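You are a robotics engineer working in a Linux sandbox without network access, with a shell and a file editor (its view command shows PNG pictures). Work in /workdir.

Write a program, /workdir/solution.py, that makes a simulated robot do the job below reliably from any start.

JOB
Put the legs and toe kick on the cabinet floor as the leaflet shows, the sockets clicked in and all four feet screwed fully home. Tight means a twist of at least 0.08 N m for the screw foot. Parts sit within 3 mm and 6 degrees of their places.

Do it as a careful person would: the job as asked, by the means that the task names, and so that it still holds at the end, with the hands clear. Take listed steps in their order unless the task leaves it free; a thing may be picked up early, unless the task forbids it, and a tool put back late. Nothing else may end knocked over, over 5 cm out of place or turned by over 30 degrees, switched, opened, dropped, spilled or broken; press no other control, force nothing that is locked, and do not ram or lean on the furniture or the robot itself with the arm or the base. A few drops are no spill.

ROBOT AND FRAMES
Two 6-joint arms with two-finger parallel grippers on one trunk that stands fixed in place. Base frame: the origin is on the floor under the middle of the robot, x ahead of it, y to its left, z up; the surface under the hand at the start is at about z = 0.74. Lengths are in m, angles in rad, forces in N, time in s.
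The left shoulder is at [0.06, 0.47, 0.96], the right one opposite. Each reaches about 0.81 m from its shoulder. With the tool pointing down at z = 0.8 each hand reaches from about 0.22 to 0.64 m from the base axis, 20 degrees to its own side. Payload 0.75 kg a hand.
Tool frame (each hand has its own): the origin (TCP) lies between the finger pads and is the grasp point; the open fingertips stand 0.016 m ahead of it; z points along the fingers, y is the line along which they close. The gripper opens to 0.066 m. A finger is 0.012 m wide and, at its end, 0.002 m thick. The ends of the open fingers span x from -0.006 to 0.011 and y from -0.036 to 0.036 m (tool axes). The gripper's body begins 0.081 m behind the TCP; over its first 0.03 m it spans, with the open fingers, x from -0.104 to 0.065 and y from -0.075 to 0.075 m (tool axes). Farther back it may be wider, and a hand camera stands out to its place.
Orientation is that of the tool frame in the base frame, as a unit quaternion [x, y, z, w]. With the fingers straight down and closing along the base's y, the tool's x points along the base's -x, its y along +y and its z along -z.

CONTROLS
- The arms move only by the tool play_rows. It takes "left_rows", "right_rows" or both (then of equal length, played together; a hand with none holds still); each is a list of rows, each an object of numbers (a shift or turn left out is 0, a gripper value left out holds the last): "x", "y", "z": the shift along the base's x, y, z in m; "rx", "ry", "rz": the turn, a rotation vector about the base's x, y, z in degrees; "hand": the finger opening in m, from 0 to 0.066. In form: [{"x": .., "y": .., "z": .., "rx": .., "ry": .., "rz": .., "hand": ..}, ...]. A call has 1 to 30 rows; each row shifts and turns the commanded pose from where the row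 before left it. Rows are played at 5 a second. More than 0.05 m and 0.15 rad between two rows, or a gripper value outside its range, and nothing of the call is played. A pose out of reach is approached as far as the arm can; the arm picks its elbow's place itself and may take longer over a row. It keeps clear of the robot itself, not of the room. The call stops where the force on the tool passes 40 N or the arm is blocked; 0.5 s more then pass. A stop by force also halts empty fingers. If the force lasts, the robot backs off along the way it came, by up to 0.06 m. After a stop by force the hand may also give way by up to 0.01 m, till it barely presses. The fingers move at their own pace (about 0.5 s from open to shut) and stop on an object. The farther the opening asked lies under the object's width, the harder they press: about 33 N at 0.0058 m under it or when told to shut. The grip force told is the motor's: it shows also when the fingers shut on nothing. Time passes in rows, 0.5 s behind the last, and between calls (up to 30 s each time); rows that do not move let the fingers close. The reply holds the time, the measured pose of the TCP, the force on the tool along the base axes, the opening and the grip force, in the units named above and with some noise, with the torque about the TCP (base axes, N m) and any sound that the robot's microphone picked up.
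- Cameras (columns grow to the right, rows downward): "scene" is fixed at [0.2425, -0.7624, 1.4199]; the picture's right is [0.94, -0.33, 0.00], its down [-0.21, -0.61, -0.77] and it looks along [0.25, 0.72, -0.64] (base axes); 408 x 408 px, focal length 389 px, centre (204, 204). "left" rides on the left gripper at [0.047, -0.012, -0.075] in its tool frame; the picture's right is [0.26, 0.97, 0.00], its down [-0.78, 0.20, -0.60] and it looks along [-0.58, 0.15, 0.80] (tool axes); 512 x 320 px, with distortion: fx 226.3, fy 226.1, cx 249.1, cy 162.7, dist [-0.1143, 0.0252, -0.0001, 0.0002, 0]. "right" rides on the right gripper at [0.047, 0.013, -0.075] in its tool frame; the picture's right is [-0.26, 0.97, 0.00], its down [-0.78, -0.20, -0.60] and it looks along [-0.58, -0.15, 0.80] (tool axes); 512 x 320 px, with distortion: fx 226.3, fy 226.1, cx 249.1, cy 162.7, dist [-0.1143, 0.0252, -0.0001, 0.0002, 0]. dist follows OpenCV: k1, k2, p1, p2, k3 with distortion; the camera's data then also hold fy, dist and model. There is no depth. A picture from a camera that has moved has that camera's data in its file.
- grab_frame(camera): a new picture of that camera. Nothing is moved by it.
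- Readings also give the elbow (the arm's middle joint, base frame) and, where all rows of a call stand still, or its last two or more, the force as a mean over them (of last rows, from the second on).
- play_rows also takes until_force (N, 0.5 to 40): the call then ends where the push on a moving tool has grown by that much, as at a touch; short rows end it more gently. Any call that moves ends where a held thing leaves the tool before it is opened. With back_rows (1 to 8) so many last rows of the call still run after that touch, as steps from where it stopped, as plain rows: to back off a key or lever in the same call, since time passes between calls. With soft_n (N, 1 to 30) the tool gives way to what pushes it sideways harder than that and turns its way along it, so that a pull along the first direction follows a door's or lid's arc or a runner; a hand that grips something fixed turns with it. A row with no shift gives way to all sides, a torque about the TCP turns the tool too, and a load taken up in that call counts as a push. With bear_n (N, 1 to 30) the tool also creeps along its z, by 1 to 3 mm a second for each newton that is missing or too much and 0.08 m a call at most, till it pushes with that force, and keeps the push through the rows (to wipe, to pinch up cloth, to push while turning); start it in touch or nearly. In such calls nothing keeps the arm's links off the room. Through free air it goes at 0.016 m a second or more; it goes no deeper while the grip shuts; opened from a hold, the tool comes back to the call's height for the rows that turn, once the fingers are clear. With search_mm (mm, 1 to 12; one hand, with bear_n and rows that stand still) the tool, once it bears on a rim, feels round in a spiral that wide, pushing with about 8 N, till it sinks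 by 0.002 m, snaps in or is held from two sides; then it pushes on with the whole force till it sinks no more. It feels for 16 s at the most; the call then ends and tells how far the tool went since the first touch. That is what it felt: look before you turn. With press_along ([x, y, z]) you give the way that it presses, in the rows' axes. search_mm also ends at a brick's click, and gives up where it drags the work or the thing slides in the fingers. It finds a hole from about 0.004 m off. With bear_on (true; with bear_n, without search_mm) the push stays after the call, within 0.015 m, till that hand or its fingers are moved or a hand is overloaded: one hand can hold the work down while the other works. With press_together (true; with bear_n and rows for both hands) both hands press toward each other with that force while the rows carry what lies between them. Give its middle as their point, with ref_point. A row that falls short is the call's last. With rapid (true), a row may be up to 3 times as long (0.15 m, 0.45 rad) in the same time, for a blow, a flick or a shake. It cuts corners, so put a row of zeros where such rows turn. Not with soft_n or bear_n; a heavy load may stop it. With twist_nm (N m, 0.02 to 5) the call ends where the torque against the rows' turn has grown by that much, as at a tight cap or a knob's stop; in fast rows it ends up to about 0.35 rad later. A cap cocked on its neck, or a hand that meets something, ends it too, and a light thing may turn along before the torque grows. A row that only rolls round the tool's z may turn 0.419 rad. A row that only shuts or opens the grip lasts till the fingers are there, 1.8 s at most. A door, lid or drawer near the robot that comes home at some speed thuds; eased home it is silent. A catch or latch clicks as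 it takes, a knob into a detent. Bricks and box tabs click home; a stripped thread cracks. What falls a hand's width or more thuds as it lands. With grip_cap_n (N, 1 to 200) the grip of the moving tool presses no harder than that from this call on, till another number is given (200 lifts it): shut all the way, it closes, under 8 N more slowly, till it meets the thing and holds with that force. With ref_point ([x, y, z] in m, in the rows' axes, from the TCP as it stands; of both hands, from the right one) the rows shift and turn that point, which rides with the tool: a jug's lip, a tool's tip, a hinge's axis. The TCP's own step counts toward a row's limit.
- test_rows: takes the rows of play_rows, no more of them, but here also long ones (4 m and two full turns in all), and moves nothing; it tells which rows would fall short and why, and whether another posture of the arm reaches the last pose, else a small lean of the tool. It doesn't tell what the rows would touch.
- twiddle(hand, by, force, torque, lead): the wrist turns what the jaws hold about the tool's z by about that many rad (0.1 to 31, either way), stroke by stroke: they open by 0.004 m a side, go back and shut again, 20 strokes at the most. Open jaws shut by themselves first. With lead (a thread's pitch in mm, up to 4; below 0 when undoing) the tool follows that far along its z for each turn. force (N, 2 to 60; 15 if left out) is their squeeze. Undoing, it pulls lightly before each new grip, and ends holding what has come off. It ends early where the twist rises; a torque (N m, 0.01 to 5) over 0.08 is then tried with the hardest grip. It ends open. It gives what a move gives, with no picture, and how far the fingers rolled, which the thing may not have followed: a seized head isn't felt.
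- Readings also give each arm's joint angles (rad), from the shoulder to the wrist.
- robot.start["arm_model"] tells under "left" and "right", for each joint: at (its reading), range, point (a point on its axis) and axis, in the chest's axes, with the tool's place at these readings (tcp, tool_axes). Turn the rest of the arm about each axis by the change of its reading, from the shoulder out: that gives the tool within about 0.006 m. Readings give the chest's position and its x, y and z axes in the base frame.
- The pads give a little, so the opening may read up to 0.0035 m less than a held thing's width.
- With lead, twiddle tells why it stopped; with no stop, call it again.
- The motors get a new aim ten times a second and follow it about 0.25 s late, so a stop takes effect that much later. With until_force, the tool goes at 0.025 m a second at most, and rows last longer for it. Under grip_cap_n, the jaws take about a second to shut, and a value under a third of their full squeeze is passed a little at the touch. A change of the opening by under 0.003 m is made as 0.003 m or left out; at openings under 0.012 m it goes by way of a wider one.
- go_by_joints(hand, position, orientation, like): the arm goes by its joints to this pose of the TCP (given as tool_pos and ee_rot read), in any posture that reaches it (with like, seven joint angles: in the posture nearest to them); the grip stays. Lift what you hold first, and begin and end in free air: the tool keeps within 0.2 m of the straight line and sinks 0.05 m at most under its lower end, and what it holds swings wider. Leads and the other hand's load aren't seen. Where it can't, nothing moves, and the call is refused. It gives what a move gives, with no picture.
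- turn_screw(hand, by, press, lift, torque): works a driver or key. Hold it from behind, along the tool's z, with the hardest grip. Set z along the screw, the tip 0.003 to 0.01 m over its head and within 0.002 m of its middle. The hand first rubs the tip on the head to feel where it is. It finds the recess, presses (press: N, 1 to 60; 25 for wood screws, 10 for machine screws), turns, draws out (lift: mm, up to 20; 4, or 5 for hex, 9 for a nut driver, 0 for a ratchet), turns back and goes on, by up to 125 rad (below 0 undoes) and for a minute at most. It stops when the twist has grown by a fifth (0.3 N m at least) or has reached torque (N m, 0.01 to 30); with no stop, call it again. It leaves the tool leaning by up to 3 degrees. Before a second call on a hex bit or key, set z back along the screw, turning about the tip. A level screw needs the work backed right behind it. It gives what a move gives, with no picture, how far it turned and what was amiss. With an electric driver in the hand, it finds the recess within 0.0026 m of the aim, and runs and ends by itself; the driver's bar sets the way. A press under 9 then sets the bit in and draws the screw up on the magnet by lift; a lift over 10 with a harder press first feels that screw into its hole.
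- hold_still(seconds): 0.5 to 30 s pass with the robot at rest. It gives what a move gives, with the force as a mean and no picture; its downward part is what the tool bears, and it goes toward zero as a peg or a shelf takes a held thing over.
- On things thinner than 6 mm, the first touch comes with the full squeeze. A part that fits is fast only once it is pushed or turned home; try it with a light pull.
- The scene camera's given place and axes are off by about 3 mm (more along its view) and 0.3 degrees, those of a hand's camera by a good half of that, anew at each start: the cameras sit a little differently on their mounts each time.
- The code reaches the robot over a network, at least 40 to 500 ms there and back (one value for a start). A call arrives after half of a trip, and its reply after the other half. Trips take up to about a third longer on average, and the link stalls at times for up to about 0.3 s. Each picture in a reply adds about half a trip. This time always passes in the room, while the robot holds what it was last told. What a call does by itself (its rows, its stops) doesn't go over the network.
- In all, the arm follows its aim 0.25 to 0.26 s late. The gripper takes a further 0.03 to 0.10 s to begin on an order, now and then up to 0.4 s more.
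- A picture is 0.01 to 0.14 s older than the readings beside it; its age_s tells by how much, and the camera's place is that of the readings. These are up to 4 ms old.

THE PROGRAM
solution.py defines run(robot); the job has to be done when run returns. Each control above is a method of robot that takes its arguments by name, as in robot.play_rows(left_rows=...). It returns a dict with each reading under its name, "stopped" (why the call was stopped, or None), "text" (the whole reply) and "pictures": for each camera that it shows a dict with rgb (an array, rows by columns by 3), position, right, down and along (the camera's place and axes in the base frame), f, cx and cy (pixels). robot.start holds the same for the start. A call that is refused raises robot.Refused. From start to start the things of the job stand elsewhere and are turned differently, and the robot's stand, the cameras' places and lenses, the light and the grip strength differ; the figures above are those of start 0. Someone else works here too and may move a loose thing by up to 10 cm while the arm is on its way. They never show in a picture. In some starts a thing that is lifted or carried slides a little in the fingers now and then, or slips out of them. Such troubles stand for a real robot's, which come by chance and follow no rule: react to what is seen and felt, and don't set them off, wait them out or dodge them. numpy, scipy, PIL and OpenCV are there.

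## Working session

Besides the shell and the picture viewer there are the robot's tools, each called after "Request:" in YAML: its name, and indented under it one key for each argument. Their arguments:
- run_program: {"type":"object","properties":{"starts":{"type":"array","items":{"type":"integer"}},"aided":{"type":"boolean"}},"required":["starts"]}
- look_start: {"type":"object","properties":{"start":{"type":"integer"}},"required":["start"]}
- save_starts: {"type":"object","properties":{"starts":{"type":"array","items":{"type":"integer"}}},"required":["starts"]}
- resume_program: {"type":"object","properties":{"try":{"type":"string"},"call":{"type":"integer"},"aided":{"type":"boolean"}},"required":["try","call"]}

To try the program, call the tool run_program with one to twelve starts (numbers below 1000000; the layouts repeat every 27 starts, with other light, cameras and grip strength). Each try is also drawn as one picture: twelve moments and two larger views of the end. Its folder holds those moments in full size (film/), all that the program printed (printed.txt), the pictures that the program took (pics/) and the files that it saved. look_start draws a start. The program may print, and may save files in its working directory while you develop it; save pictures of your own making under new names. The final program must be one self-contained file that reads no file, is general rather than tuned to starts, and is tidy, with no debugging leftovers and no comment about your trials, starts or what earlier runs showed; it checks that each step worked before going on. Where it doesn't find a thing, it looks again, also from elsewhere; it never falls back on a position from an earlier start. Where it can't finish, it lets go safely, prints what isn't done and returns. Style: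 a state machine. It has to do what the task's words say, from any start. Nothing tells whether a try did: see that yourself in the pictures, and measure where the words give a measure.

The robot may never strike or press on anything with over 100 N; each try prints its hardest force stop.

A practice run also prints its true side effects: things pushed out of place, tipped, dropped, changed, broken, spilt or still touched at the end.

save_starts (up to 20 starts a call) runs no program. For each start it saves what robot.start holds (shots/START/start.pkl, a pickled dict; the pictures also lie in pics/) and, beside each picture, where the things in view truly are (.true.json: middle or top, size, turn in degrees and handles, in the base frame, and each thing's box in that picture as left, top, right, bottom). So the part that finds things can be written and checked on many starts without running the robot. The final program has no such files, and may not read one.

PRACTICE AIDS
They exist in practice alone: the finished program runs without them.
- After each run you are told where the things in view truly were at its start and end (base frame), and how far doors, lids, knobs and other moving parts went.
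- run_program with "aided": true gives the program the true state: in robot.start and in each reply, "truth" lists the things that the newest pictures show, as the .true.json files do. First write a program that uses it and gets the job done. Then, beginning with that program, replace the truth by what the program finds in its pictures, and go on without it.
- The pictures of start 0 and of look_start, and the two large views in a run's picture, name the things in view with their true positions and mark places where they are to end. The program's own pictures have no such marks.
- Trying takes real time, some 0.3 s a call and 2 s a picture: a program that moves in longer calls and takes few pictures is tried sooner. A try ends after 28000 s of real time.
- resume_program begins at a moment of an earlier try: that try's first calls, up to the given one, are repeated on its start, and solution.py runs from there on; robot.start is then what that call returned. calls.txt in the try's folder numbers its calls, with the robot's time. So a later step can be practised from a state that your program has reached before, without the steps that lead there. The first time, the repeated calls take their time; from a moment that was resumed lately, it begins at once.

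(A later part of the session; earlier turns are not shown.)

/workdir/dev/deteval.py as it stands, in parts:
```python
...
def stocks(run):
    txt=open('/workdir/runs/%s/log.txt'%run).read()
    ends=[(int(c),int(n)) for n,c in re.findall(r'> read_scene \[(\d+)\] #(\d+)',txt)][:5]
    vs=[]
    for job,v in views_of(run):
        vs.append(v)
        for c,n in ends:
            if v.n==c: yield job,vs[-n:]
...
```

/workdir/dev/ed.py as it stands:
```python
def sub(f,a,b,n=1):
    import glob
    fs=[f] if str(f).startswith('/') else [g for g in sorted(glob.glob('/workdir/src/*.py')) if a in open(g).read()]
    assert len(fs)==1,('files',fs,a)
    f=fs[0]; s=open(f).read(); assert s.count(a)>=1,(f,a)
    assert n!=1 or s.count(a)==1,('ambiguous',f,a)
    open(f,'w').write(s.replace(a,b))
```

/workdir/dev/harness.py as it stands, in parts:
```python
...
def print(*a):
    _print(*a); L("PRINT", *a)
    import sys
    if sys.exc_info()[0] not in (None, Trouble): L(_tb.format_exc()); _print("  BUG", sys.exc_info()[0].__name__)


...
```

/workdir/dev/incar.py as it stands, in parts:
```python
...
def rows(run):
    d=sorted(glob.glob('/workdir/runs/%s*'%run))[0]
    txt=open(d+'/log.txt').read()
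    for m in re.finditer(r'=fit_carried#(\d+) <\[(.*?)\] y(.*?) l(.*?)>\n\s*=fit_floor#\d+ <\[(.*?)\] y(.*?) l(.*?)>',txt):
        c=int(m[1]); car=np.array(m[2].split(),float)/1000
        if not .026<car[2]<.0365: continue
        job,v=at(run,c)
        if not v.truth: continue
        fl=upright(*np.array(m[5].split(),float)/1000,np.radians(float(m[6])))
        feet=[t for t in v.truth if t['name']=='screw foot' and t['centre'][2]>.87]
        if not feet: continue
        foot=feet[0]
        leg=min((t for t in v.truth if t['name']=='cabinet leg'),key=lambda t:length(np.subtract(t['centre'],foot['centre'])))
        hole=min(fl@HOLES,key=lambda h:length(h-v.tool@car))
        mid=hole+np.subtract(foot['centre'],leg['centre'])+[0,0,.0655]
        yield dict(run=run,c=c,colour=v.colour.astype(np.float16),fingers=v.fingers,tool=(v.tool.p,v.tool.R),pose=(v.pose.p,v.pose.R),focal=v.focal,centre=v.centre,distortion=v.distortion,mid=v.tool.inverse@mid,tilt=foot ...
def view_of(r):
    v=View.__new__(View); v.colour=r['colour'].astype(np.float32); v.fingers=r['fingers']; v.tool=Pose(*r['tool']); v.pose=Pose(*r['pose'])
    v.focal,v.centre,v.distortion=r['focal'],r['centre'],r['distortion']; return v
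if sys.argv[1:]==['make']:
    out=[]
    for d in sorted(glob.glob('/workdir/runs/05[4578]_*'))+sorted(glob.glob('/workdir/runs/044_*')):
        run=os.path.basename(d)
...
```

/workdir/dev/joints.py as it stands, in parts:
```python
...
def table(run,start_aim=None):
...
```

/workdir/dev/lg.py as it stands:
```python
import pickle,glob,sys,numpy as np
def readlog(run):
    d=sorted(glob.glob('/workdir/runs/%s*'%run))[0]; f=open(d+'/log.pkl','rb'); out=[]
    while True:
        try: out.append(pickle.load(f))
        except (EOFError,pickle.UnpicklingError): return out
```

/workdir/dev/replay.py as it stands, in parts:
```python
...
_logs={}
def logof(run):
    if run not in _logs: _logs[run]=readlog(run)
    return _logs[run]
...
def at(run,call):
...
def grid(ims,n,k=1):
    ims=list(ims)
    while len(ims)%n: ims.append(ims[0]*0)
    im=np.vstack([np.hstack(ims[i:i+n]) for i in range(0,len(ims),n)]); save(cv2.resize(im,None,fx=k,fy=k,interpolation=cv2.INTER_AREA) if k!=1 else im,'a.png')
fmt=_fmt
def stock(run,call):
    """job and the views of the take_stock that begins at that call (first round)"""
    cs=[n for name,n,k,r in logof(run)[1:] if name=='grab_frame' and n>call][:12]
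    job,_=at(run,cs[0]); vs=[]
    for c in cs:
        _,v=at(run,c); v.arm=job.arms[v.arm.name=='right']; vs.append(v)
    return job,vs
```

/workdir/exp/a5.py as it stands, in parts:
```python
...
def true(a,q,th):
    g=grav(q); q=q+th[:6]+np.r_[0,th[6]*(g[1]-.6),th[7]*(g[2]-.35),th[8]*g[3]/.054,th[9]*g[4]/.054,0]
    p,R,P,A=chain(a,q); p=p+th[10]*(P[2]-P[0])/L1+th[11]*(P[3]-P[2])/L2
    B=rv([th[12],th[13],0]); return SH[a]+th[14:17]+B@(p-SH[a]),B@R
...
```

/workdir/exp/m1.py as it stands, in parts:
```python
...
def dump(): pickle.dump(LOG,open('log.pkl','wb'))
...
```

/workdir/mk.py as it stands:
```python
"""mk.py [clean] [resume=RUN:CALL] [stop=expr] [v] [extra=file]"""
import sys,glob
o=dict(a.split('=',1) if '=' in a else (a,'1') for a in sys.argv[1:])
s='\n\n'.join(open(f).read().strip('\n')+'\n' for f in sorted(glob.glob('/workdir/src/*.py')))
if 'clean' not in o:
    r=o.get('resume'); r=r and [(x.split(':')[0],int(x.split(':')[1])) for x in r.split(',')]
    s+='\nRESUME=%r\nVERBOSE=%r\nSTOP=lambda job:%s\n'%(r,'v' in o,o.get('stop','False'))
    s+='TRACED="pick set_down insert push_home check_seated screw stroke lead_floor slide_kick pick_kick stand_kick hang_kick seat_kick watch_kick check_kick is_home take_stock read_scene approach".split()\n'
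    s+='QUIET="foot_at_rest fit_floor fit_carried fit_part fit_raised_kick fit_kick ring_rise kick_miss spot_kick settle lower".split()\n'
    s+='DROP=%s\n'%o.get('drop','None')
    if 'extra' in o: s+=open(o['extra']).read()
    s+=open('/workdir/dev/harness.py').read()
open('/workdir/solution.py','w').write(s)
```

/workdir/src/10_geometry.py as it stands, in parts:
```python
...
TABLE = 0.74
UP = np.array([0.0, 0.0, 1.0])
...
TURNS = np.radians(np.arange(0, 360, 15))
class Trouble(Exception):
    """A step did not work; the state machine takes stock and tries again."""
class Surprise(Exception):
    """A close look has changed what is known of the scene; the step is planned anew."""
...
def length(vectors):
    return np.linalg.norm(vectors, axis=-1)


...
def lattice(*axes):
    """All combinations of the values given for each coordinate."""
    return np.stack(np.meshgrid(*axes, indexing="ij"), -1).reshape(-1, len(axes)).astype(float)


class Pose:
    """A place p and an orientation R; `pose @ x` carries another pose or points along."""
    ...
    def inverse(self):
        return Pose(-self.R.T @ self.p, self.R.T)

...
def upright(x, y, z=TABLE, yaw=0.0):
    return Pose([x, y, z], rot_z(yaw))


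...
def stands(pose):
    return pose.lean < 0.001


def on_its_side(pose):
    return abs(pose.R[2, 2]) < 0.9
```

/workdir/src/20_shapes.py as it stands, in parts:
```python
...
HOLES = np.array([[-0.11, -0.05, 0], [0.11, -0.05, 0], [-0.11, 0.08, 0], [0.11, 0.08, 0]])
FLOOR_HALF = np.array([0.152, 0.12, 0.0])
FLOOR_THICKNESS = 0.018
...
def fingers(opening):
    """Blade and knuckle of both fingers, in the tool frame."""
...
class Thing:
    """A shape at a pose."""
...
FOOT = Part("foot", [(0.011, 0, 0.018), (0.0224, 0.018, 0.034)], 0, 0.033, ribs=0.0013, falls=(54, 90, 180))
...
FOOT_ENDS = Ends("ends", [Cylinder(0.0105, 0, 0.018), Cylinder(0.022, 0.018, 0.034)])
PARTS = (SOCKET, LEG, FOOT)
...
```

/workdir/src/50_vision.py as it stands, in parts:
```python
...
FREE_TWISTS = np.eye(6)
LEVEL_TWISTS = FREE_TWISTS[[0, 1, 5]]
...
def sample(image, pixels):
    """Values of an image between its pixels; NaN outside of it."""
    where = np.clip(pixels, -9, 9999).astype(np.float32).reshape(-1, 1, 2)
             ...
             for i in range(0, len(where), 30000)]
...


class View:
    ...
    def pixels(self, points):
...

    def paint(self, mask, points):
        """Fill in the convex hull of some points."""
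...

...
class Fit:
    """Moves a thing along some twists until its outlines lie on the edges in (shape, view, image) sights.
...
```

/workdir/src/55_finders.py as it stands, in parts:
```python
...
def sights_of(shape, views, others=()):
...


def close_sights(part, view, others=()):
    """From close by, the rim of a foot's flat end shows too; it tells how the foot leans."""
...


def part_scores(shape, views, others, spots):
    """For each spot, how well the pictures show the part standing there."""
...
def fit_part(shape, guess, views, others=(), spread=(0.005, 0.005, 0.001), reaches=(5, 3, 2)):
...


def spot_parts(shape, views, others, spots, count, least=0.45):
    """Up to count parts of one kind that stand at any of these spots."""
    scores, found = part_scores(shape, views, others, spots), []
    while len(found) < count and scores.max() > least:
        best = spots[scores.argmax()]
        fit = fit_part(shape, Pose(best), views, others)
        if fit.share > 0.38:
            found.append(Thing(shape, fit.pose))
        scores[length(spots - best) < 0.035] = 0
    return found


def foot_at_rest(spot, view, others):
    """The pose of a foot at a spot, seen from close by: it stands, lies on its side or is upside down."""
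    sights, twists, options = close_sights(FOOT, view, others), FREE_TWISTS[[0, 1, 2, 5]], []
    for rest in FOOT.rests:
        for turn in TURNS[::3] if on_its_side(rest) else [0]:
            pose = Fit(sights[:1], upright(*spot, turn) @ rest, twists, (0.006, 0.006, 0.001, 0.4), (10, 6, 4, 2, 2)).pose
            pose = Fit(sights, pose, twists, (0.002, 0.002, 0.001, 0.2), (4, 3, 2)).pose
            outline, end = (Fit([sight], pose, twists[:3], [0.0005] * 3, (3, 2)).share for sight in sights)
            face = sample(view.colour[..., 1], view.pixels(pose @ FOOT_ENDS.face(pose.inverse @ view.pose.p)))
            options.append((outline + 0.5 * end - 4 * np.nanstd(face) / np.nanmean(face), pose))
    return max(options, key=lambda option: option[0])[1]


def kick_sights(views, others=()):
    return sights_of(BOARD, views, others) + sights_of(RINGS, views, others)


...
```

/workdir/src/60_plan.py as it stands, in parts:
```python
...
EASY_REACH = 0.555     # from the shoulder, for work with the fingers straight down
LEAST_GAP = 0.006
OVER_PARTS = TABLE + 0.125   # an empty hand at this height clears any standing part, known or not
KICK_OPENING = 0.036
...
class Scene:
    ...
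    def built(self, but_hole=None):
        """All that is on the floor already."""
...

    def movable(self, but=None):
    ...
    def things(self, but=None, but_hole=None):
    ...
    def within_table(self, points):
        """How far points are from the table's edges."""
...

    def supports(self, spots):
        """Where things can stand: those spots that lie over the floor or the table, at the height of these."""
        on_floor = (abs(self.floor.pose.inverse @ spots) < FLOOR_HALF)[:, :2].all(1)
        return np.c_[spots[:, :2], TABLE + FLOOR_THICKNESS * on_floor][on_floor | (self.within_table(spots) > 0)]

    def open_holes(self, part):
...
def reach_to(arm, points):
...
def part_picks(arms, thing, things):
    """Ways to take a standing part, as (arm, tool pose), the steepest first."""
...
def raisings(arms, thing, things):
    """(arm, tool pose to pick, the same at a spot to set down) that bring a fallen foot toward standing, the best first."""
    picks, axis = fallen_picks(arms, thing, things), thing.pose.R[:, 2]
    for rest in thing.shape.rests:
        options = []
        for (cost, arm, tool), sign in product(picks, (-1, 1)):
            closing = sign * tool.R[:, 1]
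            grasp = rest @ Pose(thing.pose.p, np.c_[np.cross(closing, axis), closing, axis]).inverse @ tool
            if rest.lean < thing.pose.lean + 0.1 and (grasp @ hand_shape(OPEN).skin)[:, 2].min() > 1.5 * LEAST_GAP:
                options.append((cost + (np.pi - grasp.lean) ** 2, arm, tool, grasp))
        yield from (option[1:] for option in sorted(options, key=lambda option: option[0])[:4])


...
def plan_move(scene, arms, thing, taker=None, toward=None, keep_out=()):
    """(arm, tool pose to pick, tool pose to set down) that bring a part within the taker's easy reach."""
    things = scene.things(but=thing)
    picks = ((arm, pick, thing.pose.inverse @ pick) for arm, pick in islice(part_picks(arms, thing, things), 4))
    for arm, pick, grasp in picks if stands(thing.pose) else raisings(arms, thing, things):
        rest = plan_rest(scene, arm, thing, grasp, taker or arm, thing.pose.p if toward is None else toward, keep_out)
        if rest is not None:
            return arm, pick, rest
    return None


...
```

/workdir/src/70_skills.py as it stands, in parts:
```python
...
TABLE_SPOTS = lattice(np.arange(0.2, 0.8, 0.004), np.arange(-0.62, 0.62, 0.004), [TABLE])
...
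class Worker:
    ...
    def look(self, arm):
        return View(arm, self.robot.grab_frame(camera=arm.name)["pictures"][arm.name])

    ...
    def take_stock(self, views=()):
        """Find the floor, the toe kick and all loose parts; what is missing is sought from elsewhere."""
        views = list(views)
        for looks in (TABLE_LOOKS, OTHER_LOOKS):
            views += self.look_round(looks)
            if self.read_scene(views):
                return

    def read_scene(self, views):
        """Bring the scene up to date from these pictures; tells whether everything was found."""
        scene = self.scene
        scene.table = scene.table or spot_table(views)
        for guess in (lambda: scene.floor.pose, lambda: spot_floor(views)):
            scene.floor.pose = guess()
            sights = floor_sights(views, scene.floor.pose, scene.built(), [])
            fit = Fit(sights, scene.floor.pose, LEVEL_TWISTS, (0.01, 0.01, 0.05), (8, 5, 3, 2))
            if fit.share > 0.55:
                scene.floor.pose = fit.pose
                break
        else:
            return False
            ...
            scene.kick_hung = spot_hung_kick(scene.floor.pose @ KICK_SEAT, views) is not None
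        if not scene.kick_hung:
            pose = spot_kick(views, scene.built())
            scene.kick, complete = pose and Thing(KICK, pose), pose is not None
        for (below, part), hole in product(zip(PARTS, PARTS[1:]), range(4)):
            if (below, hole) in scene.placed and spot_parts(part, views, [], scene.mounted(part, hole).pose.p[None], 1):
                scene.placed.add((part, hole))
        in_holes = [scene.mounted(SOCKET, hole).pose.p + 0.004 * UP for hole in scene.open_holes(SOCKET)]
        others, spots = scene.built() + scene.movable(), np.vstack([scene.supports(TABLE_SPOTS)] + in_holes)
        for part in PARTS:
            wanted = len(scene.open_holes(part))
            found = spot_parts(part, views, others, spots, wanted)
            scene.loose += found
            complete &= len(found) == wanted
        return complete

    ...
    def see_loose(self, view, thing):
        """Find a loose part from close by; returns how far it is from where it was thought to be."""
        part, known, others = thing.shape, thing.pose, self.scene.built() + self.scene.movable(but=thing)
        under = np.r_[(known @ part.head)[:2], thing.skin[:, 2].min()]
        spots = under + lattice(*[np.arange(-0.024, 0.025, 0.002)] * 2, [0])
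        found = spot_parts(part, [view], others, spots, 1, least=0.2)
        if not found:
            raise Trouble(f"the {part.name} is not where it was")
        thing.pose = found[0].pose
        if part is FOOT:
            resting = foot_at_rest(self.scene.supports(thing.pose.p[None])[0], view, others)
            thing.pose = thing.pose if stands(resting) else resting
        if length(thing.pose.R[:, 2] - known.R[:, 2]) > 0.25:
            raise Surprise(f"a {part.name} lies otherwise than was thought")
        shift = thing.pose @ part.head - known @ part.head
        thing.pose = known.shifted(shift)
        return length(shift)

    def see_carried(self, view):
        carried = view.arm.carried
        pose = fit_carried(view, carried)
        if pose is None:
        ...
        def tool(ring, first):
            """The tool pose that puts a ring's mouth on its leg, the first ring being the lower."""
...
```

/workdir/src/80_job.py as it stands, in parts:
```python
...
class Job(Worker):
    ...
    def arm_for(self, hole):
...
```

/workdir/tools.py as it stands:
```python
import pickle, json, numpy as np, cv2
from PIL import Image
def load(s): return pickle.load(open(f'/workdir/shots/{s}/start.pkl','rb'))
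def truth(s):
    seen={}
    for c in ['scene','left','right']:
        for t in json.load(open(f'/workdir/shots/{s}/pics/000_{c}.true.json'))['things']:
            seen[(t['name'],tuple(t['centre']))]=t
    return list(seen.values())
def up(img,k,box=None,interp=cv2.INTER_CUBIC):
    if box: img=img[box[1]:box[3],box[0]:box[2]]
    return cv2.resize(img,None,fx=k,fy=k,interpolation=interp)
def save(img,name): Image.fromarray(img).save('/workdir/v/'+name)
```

View /workdir/v/a.png

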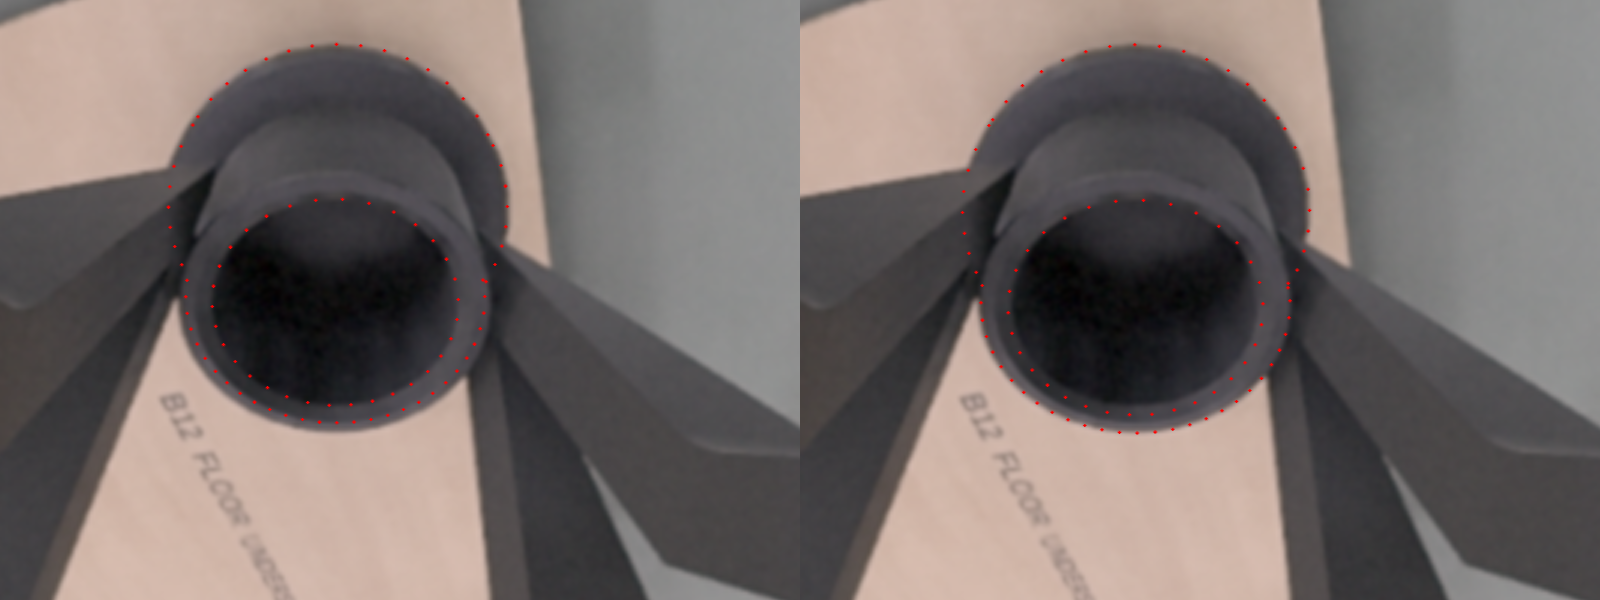

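```bash
cd /workdir && cat > dev/near.py <<'E'
"""dataset of near views of loose feet, with the truth"""
exec(open('/workdir/dev/incar.py').read().split("if sys.argv")[0])
def near_rows(run):
    txt=open('/workdir/runs/%s/log.txt'%run).read()
    calls=[n for name,n,k,r in logof(run)[1:] if name=='grab_frame']
    marks=[(int(m[2]),m[1]) for m in re.finditer(r'^> (pick . foot@<\[.*?\]|\w+).*#(\d+)$',txt,re.M)]
    for (a,what),(b,_) in zip(marks,marks[1:]+[(10**6,'')]):
        if not what.startswith('pick') or 'foot' not in what: continue
        guess=np.array(what.split('[')[1][:-1].split(),float)/1000
        for c in [c for c in calls if a<c<=b][:2]:
            job,v=at(run,c)
            feet=[t for t in v.truth or [] if t['name']=='screw foot']
            if not feet: continue
            t=min(feet,key=lambda t:length(np.subtract(t['centre'],guess)[:2]))
            if length(np.subtract(t['centre'],guess)[:2])>.04 or t['centre'][2]>.8: continue
            others=job.scene.built()+[o for o in job.scene.movable() if length((o.pose.p-t['centre'])[:2])>.04]
            mask=v.fingers.copy()
            for o in others:
                for piece in o.shape.pieces: v.paint(mask,o.pose@piece.skin)
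            z=job.scene.supports(guess[None])[0,2]
            yield dict(run=run,c=c,colour=v.colour.astype(np.float16),fingers=mask,tool=(v.tool.p,v.tool.R),pose=(v.pose.p,v.pose.R),focal=v.focal,centre=v.centre,distortion=v.distortion,true=np.array(t['centre']),tilt=t['tilt'],guess=guess,z=z)
if sys.argv[1:]==['make']:
    out=[]
    for d in sorted(glob.glob('/workdir/runs/05[45789]_*'))+sorted(glob.glob('/workdir/runs/06*_*'))+sorted(glob.glob('/workdir/runs/044_*')):
        run=os.path.basename(d)
        try: out+=list(near_rows(run))
        except Exception as e: print(run,repr(e)[:100])
        _logs.clear()
    pickle.dump(out,open('/workdir/dev/near.pkl','wb')); print(len(out),sum(r['tilt']>20 for r in out))
E
python dev/near.py make; cat > /tmp/f.py <<'E'
exec(open('/workdir/dev/near.py').read())
import time
D=pickle.load(open('/workdir/dev/near.pkl','rb'))
def opts(spot, view):
    sights, twists, options = close_sights(FOOT, view), FREE_TWISTS[[0, 1, 2, 5]], []
    for rest in FOOT.rests:
        for turn in TURNS[::3] if on_its_side(rest) else [0]:
            pose = Fit(sights[:1], upright(*spot, turn) @ rest, twists, (0.006, 0.006, 0.001, 0.4), (10, 6, 4, 2, 2)).pose
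            pose = Fit(sights, pose, twists, (0.002, 0.002, 0.001, 0.2), (4, 3, 2)).pose
            outline, end = (Fit([sight], pose, twists[:3], [0.0005] * 3, (3, 2)).share for sight in sights)
            face = sample(view.colour[..., 1], view.pixels(pose @ FOOT_ENDS.face(pose.inverse @ view.pose.p)))
            options.append((round(np.degrees(rest.lean)),outline,end,np.nanstd(face) / np.nanmean(face)))
    return np.array(options)
R=[]
for r in D:
    v=view_of(r); spots=np.r_[r['guess'][:2],r['z']]+lattice(*[np.arange(-0.024, 0.025, 0.002)] * 2, [0])
    f=spot_parts(FOOT,[v],[],spots,1,least=.2)
    if not f: print('not found',r['run'],r['c'],r['tilt']); continue
    R.append((r['run'],r['c'],r['tilt'],opts(np.r_[f[0].pose.p[:2],r['z']],v)))
pickle.dump(R,open('/tmp/R.pkl','wb'))
E
time python /tmp/f.py; cat > /tmp/g.py <<'E'
import pickle,numpy as np
R=pickle.load(open('/tmp/R.pkl','rb'))
for we,wr in ((.5,4),(.3,4),(.7,4),(1,4),(.5,2),(.5,6),(1,6),(0,4)):
    M={0:[],1:[]}
    for run,c,t,o in R:
        s=o[:,1]+we*o[:,2]-wr*o[:,3]; cls=np.array([0,54,90,180]); tc=cls[abs(cls-t).argmin()]
        m=s[o[:,0]==tc].max()-s[o[:,0]!=tc].max(); M[tc>0].append((round(float(m),2),run[-2:],c,int(tc),int(o[s.argmax(),0])))
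    print(we,wr,len(M[0]),sorted(M[0])[:3],'|',len(M[1]),sorted(M[1])[:3])
E
python /tmp/g.py
```

```text
109 13
not found 058_start69 613 180
not found 058_start69 632 90
not found 058_start69 634 90
0.5 4 96 [(-0.0, '62', 643, 0, 54), (0.02, '56', 708, 0, 0), (0.03, '65', 589, 0, 0)] | 10 [(0.28, '69', 842, 54, 54), (0.34, '69', 882, 54, 54), (0.49, '69', 647, 54, 54)]
0.3 4 96 [(-0.07, '62', 643, 0, 54), (-0.04, '56', 708, 0, 54), (-0.02, '65', 589, 0, 54)] | 10 [(0.2, '69', 842, 54, 54), (0.28, '69', 882, 54, 54), (0.36, '69', 647, 54, 54)]
0.7 4 96 [(0.07, '62', 643, 0, 0), (0.07, '65', 589, 0, 0), (0.08, '56', 708, 0, 0)] | 10 [(0.36, '69', 842, 54, 54), (0.4, '69', 882, 54, 54), (0.56, '69', 651, 54, 54)]
1 4 96 [(0.06, '64', 736, 0, 0), (0.11, '65', 427, 0, 0), (0.15, '65', 589, 0, 0)] | 10 [(0.48, '69', 842, 54, 54), (0.5, '69', 882, 54, 54), (0.56, '69', 651, 54, 54)]
0.5 2 96 [(-0.02, '56', 708, 0, 54), (0.01, '62', 643, 0, 0), (0.04, '66', 784, 0, 0)] | 10 [(0.23, '69', 842, 54, 54), (0.34, '69', 882, 54, 54), (0.44, '69', 839, 54, 54)]
0.5 6 96 [(-0.06, '65', 678, 0, 54), (-0.04, '57', 877, 0, 54), (-0.04, '65', 589, 0, 54)] | 10 [(0.33, '69', 842, 54, 54), (0.34, '69', 882, 54, 54), (0.49, '69', 647, 54, 54)]
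1 6 96 [(0.09, '65', 589, 0, 0), (0.1, '65', 678, 0, 0), (0.11, '65', 427, 0, 0)] | 10 [(0.5, '69', 882, 54, 54), (0.53, '69', 842, 54, 54), (0.67, '69', 651, 54, 54)]
0 4 96 [(-0.18, '62', 643, 0, 54), (-0.13, '56', 708, 0, 54), (-0.13, '60', 695, 0, 180)] | 10 [(0.08, '69', 842, 54, 54), (0.17, '69', 647, 54, 54), (0.19, '69', 882, 54, 54)]
real	0m17.590s
user	0m17.598s
sys	0m0.192s
```

```bash
cd /workdir && cat runs/0[2-5]*/printed.txt | grep -v "^STEP\|^END\|^resume" | sed 's/^PRINT //' | cut -c1-80 | grep ": " | sed 's/left\|right/X/' | sort | uniq -c | sort -rn | head -40; ls -d runs/0[2-5]* | wc -l; grep -l "slipped" runs/*/printed.txt | tr '\n' ' '
```

```text
     35 RECOVER: '>=' not supported between instances of 'function' and 'int'
     34 SOCKETS: the socket is not where it was
     19 KICK: the toe kick is not found
     17 CHECK: a foot is not fully home
     15 KICK: the toe kick is not where it was
     13 RECOVER: can't multiply sequence by non-int of type 'numpy.bool'
     12 KICK: the toe kick slipped out of the X hand
     11 LEGS: the leg is not where it was
      9 SOCKETS: the X hand missed the socket
      9 FEET: a foot is not found
      8 KICK: the toe kick cannot be brought into reach
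      8 KICK: '>=' not supported between instances of 'function' and 'int'
      7 FEET: the foot is not where it was
      6 FEET: the X hand missed the foot
      6 FEET: a foot lies otherwise than was thought
      5 FEET: the foot is not in its seat
      5 FEET: the foot does not go in
      4 LEGS: the leg does not go in
      4 LEGS: no leg can be reached
      4 KICK: the X hand missed the toe kick
      3 KICK: the toe kick does not go over the legs
      3 KICK: the cabinet floor is not where it was
      3 KICK: the X arm is held up
      2 SOCKETS: the seat of a socket is out of reach
      2 KICK: the X hand did not get to its grasp
      2 FEET: the cabinet floor is not where it was
      2 FEET: can't multiply sequence by non-int of type 'numpy.bool'
      1 SOCKETS: the leg is not where it was
      1 SOCKETS: the X hand did not get to its grasp
      1 SOCKETS: the X arm is held up
      1 Not done: foot not in place (1 of 4), foot not tight (2 of 4)
      1 LEGS: the X arm does not reach a pose
      1 KICK: the toe kick is not on the legs
      1 KICK: the foot is not where it was
      1 KICK: the X arm does not reach a pose
      1 KICK: can't multiply sequence by non-int of type 'numpy.bool'
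      1 FEET: the foot slipped out of the X hand
      1 FEET: the X hand did not get to its grasp
      1 FEET: no foot can be reached
      1 FEET: a foot does not get tight
116
runs/033_start3/printed.txt runs/042_start21/printed.txt runs/042_start25/printed.txt runs/045_start28/printed.txt runs/046_start29/printed.txt runs/047_start38/printed.txt runs/048_start43/printed.txt runs/049_start44/printed.txt runs/050_start48/printed.txt runs/051_start51/printed.txt runs/052_start53/printed.txt runs/056_start69/printed.txt runs/056_start72/printed.txt 
```

```bash
cd /workdir && cat > /tmp/a.py <<'E'
exec(open('/workdir/dev/replay.py').read())
ims=[]
for call in (542,755,923,984,1015):
    job,vs=stock('058',call); sc=job.scene
    others=sc.built(); spots=sc.supports(TABLE_SPOTS)
    s=part_scores(FOOT,vs,others,spots); out=[]
    for _ in range(6):
        if s.max()<=0: break
        b=spots[s.argmax()]; f=fit_part(FOOT,Pose(b),vs,others); out.append('%s %.2f sh%.2f'%((b*1000).round(),s.max(),f.share)); s[length(spots-b)<.035]=0
    print(call,*out,sep=' | ')
job,v=at('058',1015); sc=job.scene
print([ (t.shape.name,fmt(t.pose)) for t in sc.loose], fmt(sc.rack.pose))
for t in sc.loose:
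    print(list(islice(part_picks(job.arms,t,sc.things(but=t)),2)), plan_move(sc,job.arms,t,job.arm_for(2),sc.floor.pose@HOLES[2]))
job,vs=stock('058',984)
grid([(255*np.clip(v.colour/2.6,0,1)**.6).astype(np.uint8) for v in vs if v.arm.name=='right'],3)
E
python /tmp/a.py 2>&1 | cut -c1-400
```

```text
542 | [ 528. -480.  740.] 0.74 sh0.56 | [ 372. -240.  740.] 0.67 sh0.57 | [ 440. -412.  740.] 0.52 sh0.48 | [ 784. -208.  740.] 0.34 sh0.43 | [ 512. -256.  740.] 0.30 sh0.29 | [764.  12. 740.] 0.29 sh0.45
755 | [ 496. -216.  740.] 0.81 sh0.80 | [ 524. -476.  740.] 0.73 sh0.51 | [ 440. -412.  740.] 0.53 sh0.44 | [ 788. -208.  740.] 0.39 sh0.43 | [ 596. -224.  740.] 0.31 sh0.36 | [768.  12. 740.] 0.28 sh0.45
923 | [ 596. -224.  740.] 0.34 sh0.34 | [ 796. -208.  740.] 0.30 sh0.42 | [764.  12. 740.] 0.27 sh0.49 | [800.  32. 740.] 0.22 sh0.34 | [ 800. -364.  740.] 0.11 sh0.37 | [764. -80. 740.] 0.11 sh0.33
984 | [ 788. -208.  740.] 0.47 sh0.43 | [ 596. -224.  740.] 0.34 sh0.39 | [764.  12. 740.] 0.33 sh0.48 | [800.  32. 740.] 0.24 sh0.36 | [ 800. -364.  740.] 0.14 sh0.38 | [764. -80. 740.] 0.12 sh0.32
1015 | [ 788. -208.  740.] 0.33 sh0.46 | [ 596. -224.  740.] 0.32 sh0.37 | [764.  12. 740.] 0.25 sh0.45 | [800.  32. 740.] 0.20 sh0.33 | [ 796. -364.  740.] 0.10 sh0.37 | [ 776. -140.  740.] 0.08 sh0.38
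[('foot', '<[ 791.5 -208.1  739.6] y0.0 l0.0>')] <[614.9 -51.7 740. ] y0.0 l0.0>
[] None
```

View /workdir/v/a.png

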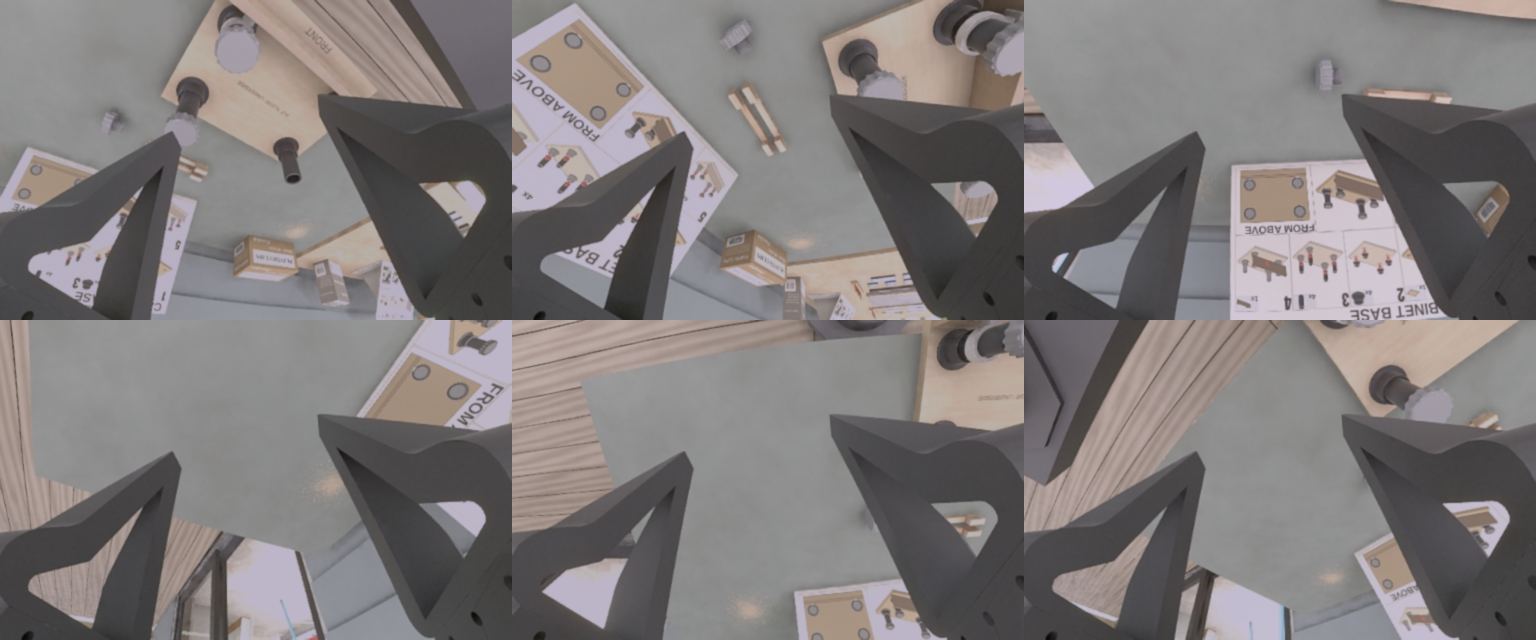

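```bash
cd /workdir && cat > /tmp/a.py <<'E'
exec(open('/workdir/dev/replay.py').read())
import re,time
def multi(spot,views,others):
    sights=sights_of(FOOT,views,others); best=None
    for rest in FOOT.rests:
        for turn in TURNS[::3] if on_its_side(rest) else [0]:
            f=Fit(sights,upright(*spot,turn)@rest,LEVEL_TWISTS,(.006,.006,.4),(6,4,3,2,2))
            if best is None or f.share>best.share: best=f
    return best
todo=[('058_start69',c) for c in (542,755,923,984,1015)]
for s in range(54,66,2):
    run='054_start%d'%s
    todo+=[(run,int(c)) for c in re.findall(r'^> take_stock.* #(\d+)',open('runs/%s/log.txt'%run).read(),re.M)[1:3]]
for run,call in todo:
    job,vs=stock(run,call); sc=job.scene
    others=sc.built()+([sc.kick] if sc.kick else []); spots=sc.supports(TABLE_SPOTS)
    s=part_scores(FOOT,vs,others,spots); out=[]; T=[t for v in vs for t in v.truth or [] if t['name']=='screw foot' and t['centre'][2]<.8]
    t0=time.time()
    for _ in range(7):
        if s.max()<=0.15: break
        b=spots[s.argmax()]; f=fit_part(FOOT,Pose(b),vs,others); m=multi(b,vs,others)
        t=min(T,key=lambda t:length((t['centre']-b)[:2]),default=None); real=t and length((t['centre']-b)[:2])<.03
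        out.append('%s %.2f/%.2f/%.2f@%d n%d'%('T%d'%t['tilt'] if real else 'F%d'%(b[0]*1000),s.max(),f.share,m.share,np.degrees(m.pose.lean),m.count)); s[length(spots-b)<.035]=0
    print(run[-2:],call,*out,'%.0fs'%(time.time()-t0),sep=' | ')
E
python /tmp/a.py 2>&1 | cut -c1-400
```

```text
69 | 542 | T54 0.74/0.56/0.66@54 n247 | T180 0.67/0.57/0.73@180 n105 | T55 0.52/0.48/0.83@54 n196 | F784 0.34/0.43/0.55@54 n273 | T90 0.30/0.29/0.64@90 n184 | F764 0.29/0.45/0.57@54 n164 | F800 0.22/0.31/0.39@54 n106 | 5s
69 | 755 | T0 0.81/0.80/0.79@0 n134 | T54 0.73/0.51/0.64@54 n241 | T55 0.53/0.44/0.77@54 n185 | F788 0.39/0.43/0.54@54 n284 | T90 0.31/0.36/0.58@90 n229 | F768 0.28/0.45/0.56@54 n153 | F800 0.22/0.39/0.39@54 n94 | 5s
69 | 923 | T90 0.34/0.34/0.56@90 n213 | F796 0.30/0.42/0.54@54 n269 | F764 0.27/0.49/0.58@54 n162 | F800 0.22/0.34/0.55@54 n150 | 3s
69 | 984 | F788 0.47/0.43/0.52@54 n260 | T90 0.34/0.39/0.61@90 n231 | F764 0.33/0.48/0.54@54 n155 | F800 0.24/0.36/0.52@54 n143 | 3s
69 | 1015 | F788 0.33/0.46/0.54@54 n276 | T90 0.32/0.37/0.56@90 n212 | F764 0.25/0.45/0.59@54 n164 | F800 0.20/0.33/0.42@54 n101 | 3s
58 | 271 | T0 0.92/0.67/0.71@0 n107 | T0 0.90/0.71/0.71@0 n288 | T0 0.89/0.69/0.69@0 n109 | T0 0.87/0.81/0.78@0 n76 | F772 0.24/0.22/0.27@54 n97 | 4s
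62 | 85 | T0 0.95/0.65/0.70@54 n266 | T0 0.92/0.65/0.66@0 n150 | T0 0.92/0.74/0.73@0 n132 | T0 0.90/0.82/0.82@0 n95 | F740 0.34/0.54/0.57@54 n59 | F784 0.27/0.26/0.33@90 n112 | F732 0.15/0.47/0.58@90 n61 | 5s
```

```bash
cd /workdir && cat > /tmp/a.py <<'E'
exec(open('/workdir/dev/replay.py').read())
job,v=at('058',1015)
for part in PARTS:
    for d in np.arange(.66,.84,.01):
        t=Thing(part,upright(.06+d*np.cos(.3),-.47+d*np.sin(.3)))
        if not list(islice(part_picks(job.arms,t,[]),1)): print(part.name,'fails at %.2f'%d); break
import json
mx={}
for s in range(27):
    f=glob.glob('shots/%d/pics/*scene.true.json'%s)[0]; T=json.load(open(f)); T=T if isinstance(T,list) else T.get('things',T)
    for t in T:
        c=np.array(t['centre']); r=min(length(c[:2]-[.06,y]) for y in (.47,-.47))
        mx.setdefault(t['name'],[]).append((r,c[0]))
for k,v in mx.items(): print(k,np.round(np.min(v,0),3).tolist(),np.round(np.max(v,0),3).tolist())
E
python /tmp/a.py 2>&1 | cut -c1-400; sed -n '/^def spot_table/,/^def [a-z]/p' src/50_vision.py
```

```text
socket fails at 0.76
leg fails at 0.78
foot fails at 0.76
cabinet floor [0.481, 0.344] [0.598, 0.485]
cabinet leg [0.249, 0.296] [0.762, 0.745]
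toe kick [0.656, 0.587] [0.757, 0.716]
leg socket [0.243, 0.281] [0.702, 0.724]
screw foot [0.24, 0.282] [0.654, 0.699]
def spot_table(views):
    """A box for the table, whose edges are those of its mat."""
    xs, ys = np.arange(0.15, 0.6, 0.003), np.arange(-0.7, 0.7, 0.003)
    spots = lattice(xs, ys, [TABLE])
    mat = seen_at(views, [view.hiding(matness(view.colour)) for view in views], spots).reshape(len(xs), -1)
    rows = mean_seen(mat.T[abs(ys) < 0.5]) > 0.3
    columns = mean_seen(mat[rows]) > 0.6
    if not columns.any():
        raise Trouble("the table is not seen")
    return Box([xs[rows].min(), ys[columns].min(), 0], [1, ys[columns].max(), 2])


def from_above(views, images, z):
```

```bash
cd /workdir && cat > /tmp/e.py <<'E'
exec(open('/workdir/dev/ed.py').read())
sub(0,'''def spot_parts(shape, views, others, spots, count, least=0.45):''','''def spot_parts(shape, views, others, spots, count, least=0.45, least_share=0.38):''')
sub(0,'''        if fit.share > 0.38:
            found.append''','''        if fit.share > least_share:
            found.append''')
old=open('/workdir/src/55_finders.py').read(); old=old[old.index('def foot_at_rest'):old.index('def kick_sights')]
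sub(0,old,'''def foot_at_rest(spot, view, others):
    """The pose of a foot at a spot, seen from close by: it stands, lies on its side or is upside down."""
    sights, twists, best = close_sights(FOOT, view, others), FREE_TWISTS[[0, 1, 2, 5]], (0.7, None)
    for rest in FOOT.rests:
        for turn in TURNS[::3] if on_its_side(rest) else [0]:
            pose = upright(*spot, turn) @ rest
            pose = Fit(sights[:1], pose, twists, (0.006, 0.006, 0.001, 0.4), (10, 6, 4, 2, 2)).pose
            pose = Fit(sights, pose, twists, (0.002, 0.002, 0.001, 0.2), (4, 3, 2)).pose
            shares = sum(Fit([sight], pose, twists[:3], [0.0005] * 3, (3, 2)).share for sight in sights)
            face = sample(view.colour[..., 1], view.pixels(pose @ FOOT_ENDS.face(pose.inverse @ view.pose.p)))
            score = shares - 4 * np.nanstd(face) / np.nanmean(face) + 0.2 * stands(pose)
            best = max(best, (score, pose), key=lambda option: option[0])
    return best[1]


''')
sub(0,'''        found = spot_parts(part, [view], others, spots, 1, least=0.2)
        if not found:
            raise Trouble(f"the {part.name} is not where it was")
        thing.pose = found[0].pose
        if part is FOOT:
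            resting = foot_at_rest(self.scene.supports(thing.pose.p[None])[0], view, others)
            thing.pose = thing.pose if stands(resting) else resting
        if length(thing.pose.R[:, 2] - known.R[:, 2]) > 0.25:
            raise Surprise(f"a {part.name} lies otherwise than was thought")
        shift = thing.pose @ part.head - known @ part.head
''','''        if part is FOOT:
            found = [foot_at_rest(self.scene.support(rough.pose.p), view, others)
                     for rough in spot_parts(part, [view], others, spots, 1, 0.15, 0.15)]
        else:
            found = [seen.pose for seen in spot_parts(part, [view], others, spots, 1, 0.2)]
        if not any(found):
            raise Trouble(f"the {part.name} is not where it was")
        thing.pose = found[0]
        if length(thing.pose.R[:, 2] - known.R[:, 2]) > 0.25:
            raise Surprise(f"a {part.name} lies otherwise than was thought")
        shift = thing.pose @ part.head - known @ part.head
''')
sub(0,'''    def supports(self, spots):
        """Where things can stand: those spots that lie over the floor or the table, at the height of these."""
        on_floor = (abs(self.floor.pose.inverse @ spots) < FLOOR_HALF)[:, :2].all(1)
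        return np.c_[spots[:, :2], TABLE + FLOOR_THICKNESS * on_floor][on_floor | (self.within_table(spots) > 0)]
''','''    def support(self, spots):
        """The spots at the height of what lies under them: the floor or the table."""
        on_floor = (abs(self.floor.pose.inverse @ spots) < FLOOR_HALF)[..., :2].all(-1, keepdims=True)
        return spots * [1, 1, 0] + (TABLE + FLOOR_THICKNESS * on_floor) * UP

    def supports(self, spots):
        """Where things can stand: those spots that lie over the floor or the table."""
        spots = self.support(spots)
        return spots[(spots[:, 2] > TABLE) | (self.within_table(spots) > 0)]
''')
E
python /tmp/e.py; cat > /tmp/f.py <<'E'
exec(open('/workdir/dev/near.py').read())
D=pickle.load(open('/workdir/dev/near.pkl','rb'))
E=[]
for r in D:
    v=view_of(r); spots=np.r_[r['guess'][:2],r['z']]+lattice(*[np.arange(-0.024, 0.025, 0.002)] * 2, [0])
    f=spot_parts(FOOT,[v],[],spots,1,.15,.15)
    if not f: print('not found',r['run'],r['c'],r['tilt'],r['guess']*1000,r['true']*1000,part_scores(FOOT,[v],[],spots).max()); continue
    p=foot_at_rest(np.r_[f[0].pose.p[:2],r['z']],v,[])
    if p is None or abs(np.degrees(p.lean)-r['tilt'])>10: print('wrong',r['run'],r['c'],r['tilt'],p and fmt(p)); continue
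    if r['tilt']<5:
        e=lambda q:(v.tool.R.T@(q@(.017*UP)-r['true']))*1000
        E.append(np.r_[e(p)-e(f[0].pose),e(p),e(f[0].pose)])
E=np.array(E); print(len(E),E.mean(0),E.std(0),abs(E).max(0),sep='\n')
E
python /tmp/f.py; grep -n "def __bool__\|def __len__\|def stands" -A3 src/10_geometry.py
```

```text
wrong 058_start69 632 90 None
96
[-1.2 -0.1  2.2 -0.7  1.2  2.3  0.5  1.3  0.2]
[0.5 0.5 0.6 4.7 2.7 1.  4.6 2.7 0.9]
[ 2.5  1.2  4.9 11.5  6.1  5.3 10.3  6.5  4.4]
126:def stands(pose):
127-    return pose.lean < 0.001
128-
129-
```

```bash
cd /workdir && cat > /tmp/e.py <<'E'
exec(open('/workdir/dev/ed.py').read())
sub(0,'''def foot_at_rest(spot, view, others):
    """The pose of a foot at a spot, seen from close by: it stands, lies on its side or is upside down."""''','''def foot_at_rest(standing, spot, view, others):
    """The pose of a foot at a spot, seen from close by: the standing one, or on its side, or upside down."""''')
sub(0,'''            best = max(best, (score, pose), key=lambda option: option[0])
    return best[1]
''','''            best = max(best, (score, standing if stands(pose) else pose), key=lambda option: option[0])
    return best[1]
''')
sub(0,'''            found = [foot_at_rest(self.scene.support(rough.pose.p), view, others)
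                     for rough in spot_parts(part, [view], others, spots, 1, 0.15, 0.15)]''','''            found = [foot_at_rest(seen.pose, self.scene.support(seen.pose.p), view, others)
                     for seen in spot_parts(part, [view], others, spots, 1, 0.15, 0.15)]''')
sub(0,'''            if self.read_scene(views):
                return
''','''            if self.read_scene(views):
                return
        self.note_fallen_feet(views)

    def note_fallen_feet(self, views):
        """A foot on its rim shows poorly from afar; what is most like one is noted, for a look from close by."""
        scene = self.scene
        missing = len(scene.open_holes(FOOT)) - sum(thing.shape is FOOT for thing in scene.loose)
        others = scene.built() + scene.movable()
        scene.loose += spot_parts(FOOT, views, others, self.table_spots(FOOT_REACH - 0.04), missing, 0.22, 0.15)

    def table_spots(self, reach):
        spots = self.scene.supports(TABLE_SPOTS)
        return spots[np.min([reach_to(arm, spots) for arm in self.arms], 0) < reach]
''')
sub(0,'''        others, spots = scene.built() + scene.movable(), np.vstack([scene.supports(TABLE_SPOTS)] + in_holes)
        for part in PARTS:
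            wanted = len(scene.open_holes(part))
            found = spot_parts(part, views, others, spots, wanted)
''','''        others = scene.built() + scene.movable()
        for part in PARTS:
            spots = np.vstack([self.table_spots(FOOT_REACH if part is FOOT else np.inf)] + in_holes)
            wanted = len(scene.open_holes(part))
            found = spot_parts(part, views, others, spots, wanted)
''')
sub(0,'''LEAST_GAP = 0.006
''','''FOOT_REACH = 0.765     # a foot that is farther off cannot be had
LEAST_GAP = 0.006
''')
E
python /tmp/e.py; cat > /tmp/a.py <<'E'
exec(open('/workdir/dev/replay.py').read())
for call in (542,755,923,984,1015):
    job,vs=stock('058',call); sc=job.scene
    ok=job.read_scene(vs)
    if not ok: job.note_fallen_feet(vs)
    print(call,ok,[fmt(t.pose) for t in sc.loose])
t=sc.loose[0]; t.pose=upright(.6,-.223,yaw=np.radians(94))@FOOT.rests[2]
p=plan_move(sc,job.arms,t,job.arm_for(2),sc.floor.pose@HOLES[2]); print(p and (p[0].name,fmt(p[1]),fmt(p[2]),fmt(p[2]@p[1].inverse@t.pose)))
E
python /tmp/a.py 2>&1 | cut -c1-300; grep -n "foot_at_rest" dev/harness.py mk.py | cut -c1-200; grep -n "Trouble\|Surprise" dev/harness.py
```

```text
542 False ['<[ 525.1 -477.6  740. ] y0.0 l0.0>', '<[ 373.6 -240.2  735.3] y0.0 l0.0>', '<[ 441.9 -412.   737.6] y0.0 l0.0>', '<[ 513.9 -256.5  738.5] y0.0 l0.0>']
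755 False ['<[ 494.5 -216.6  739.3] y0.0 l0.0>', '<[ 525.3 -477.8  739.3] y0.0 l0.0>', '<[ 442.2 -412.   737.4] y0.0 l0.0>', '<[ 596.  -224.2  743.1] y0.0 l0.0>']
923 False ['<[ 596.9 -224.3  742.6] y0.0 l0.0>']
984 False ['<[ 596.5 -224.8  743.1] y0.0 l0.0>']
1015 False ['<[ 596.8 -224.8  743.2] y0.0 l0.0>']
('right', '<[ 600.6 -231.   769.3] y94.0 l30.0>', '<[362.   22.2 787.3] y104.2 l30.0>', '<[366.4   4.8 780.4] y110.5 l90.0>')
mk.py:9:    s+='QUIET="foot_at_rest fit_floor fit_carried fit_part fit_raised_kick fit_kick ring_rise kick_miss spot_kick settle lower".split()\n'
20:    if sys.exc_info()[0] not in (None, Trouble): L(_tb.format_exc()); _print("  BUG", sys.exc_info()[0].__name__)
```

```bash
cd /workdir && cat > /tmp/e.py <<'E'
exec(open('/workdir/dev/ed.py').read())
sub(0,'''    picks = ((arm, pick, thing.pose.inverse @ pick) for arm, pick in islice(part_picks(arms, thing, things), 4))
    for arm, pick, grasp in picks if stands(thing.pose) else raisings(arms, thing, things):
''','''    picks = ((arm, pick, thing.pose.inverse @ pick) for arm, pick in islice(part_picks(arms, thing, things), 4))
    if not stands(thing.pose):   # it is first stood up near where it lies
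        picks, taker, toward = raisings(arms, thing, things), None, None
    for arm, pick, grasp in picks:
''')
sub(0,'''    """(arm, tool pose to pick, the same at a spot to set down) that bring a fallen foot toward standing, the best first."""''','''    """(arm, tool pose to pick, grasp at the spot to set down) that bring a fallen foot toward standing."""''')
E
python /tmp/e.py; sed -i 's/not in (None, Trouble)/not in (None, Trouble, Surprise)/' dev/harness.py; awk 'length>120{print FILENAME": "FNR}' src/*.py; python mk.py resume=057_start69:454,057_start66:426,054_start54:437,054_start57:540,054_start60:429,054_start63:388 extra=dev/x_lay.py "stop=job.troubles>6"
```

```text
(no output)
```

Request:
resume_program:
  try: "057_start66"
  call: 426
  aided: true

```text
start 66: the program ran to its end; ended at 1976 s after 357 calls; force stops 0; side effects: none; picture: runs/059_start66/film.png
truly, at the start (base frame, m): cabinet floor middle [0.402, 0.027, 0.749], turned -91.0 degrees; cabinet leg middle [0.469, 0.373, 0.782], turned 86.0 degrees; cabinet leg middle [0.487, 0.229, 0.782], turned -178.0 degrees; cabinet leg middle [0.633, 0.209, 0.782], turned 65.0 degrees; cabinet leg middle [0.621, -0.307, 0.782], turned 38.0 degrees; toe kick middle [0.587, -0.008, 0.781], turned -90.0 degrees; leg socket middle [0.331, 0.268, 0.76], turned -81.0 degrees; leg socket middle [0.658, 0.314, 0.76], turned -109.0 degrees; leg socket middle [0.386, 0.424, 0.76], turned -82.0 degrees; leg socket middle [0.562, 0.324, 0.76], turned 165.0 degrees; screw foot middle [0.427, -0.214, 0.757], turned -119.0 degrees; screw foot middle [0.531, -0.396, 0.757], turned 13.0 degrees; screw foot middle [0.338, -0.324, 0.757], turned 13.0 degrees; screw foot middle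 [0.531, -0.268, 0.757], turned -14.0 degrees
truly, at the end (base frame, m): cabinet floor middle [0.368, -0.001, 0.749], turned -93.0 degrees; cabinet leg middle [0.324, 0.112, 0.806], turned 30.0 degrees; cabinet leg middle [0.454, 0.104, 0.806], turned 95.0 degrees; cabinet leg middle [0.441, -0.116, 0.806], turned 73.0 degrees; cabinet leg middle [0.311, -0.108, 0.806], turned 77.0 degrees; toe kick middle [0.307, 0.003, 0.799], turned -93.0 degrees; leg socket middle [0.324, 0.111, 0.768], turned -110.0 degrees; leg socket middle [0.311, -0.108, 0.768], turned -171.0 degrees; leg socket middle [0.441, -0.116, 0.768], turned -82.0 degrees; leg socket middle [0.454, 0.104, 0.768], turned 51.0 degrees; screw foot middle [0.311, -0.108, 0.856], turned -54.0 degrees; screw foot middle [0.454, 0.104, 0.856], turned -17.0 degrees; screw foot middle [0.324, 0.112, 0.856], turned 165.0 degrees; screw foot middle [0.441, -0.116, 0.856], turned 116.0 degrees
FEET: a foot lies otherwise than was thought
FEET: a foot lies otherwise than was thought
FEET: a foot lies otherwise than was thought
FEET: a foot lies otherwise than was thought
troubles 0 calls 783
```

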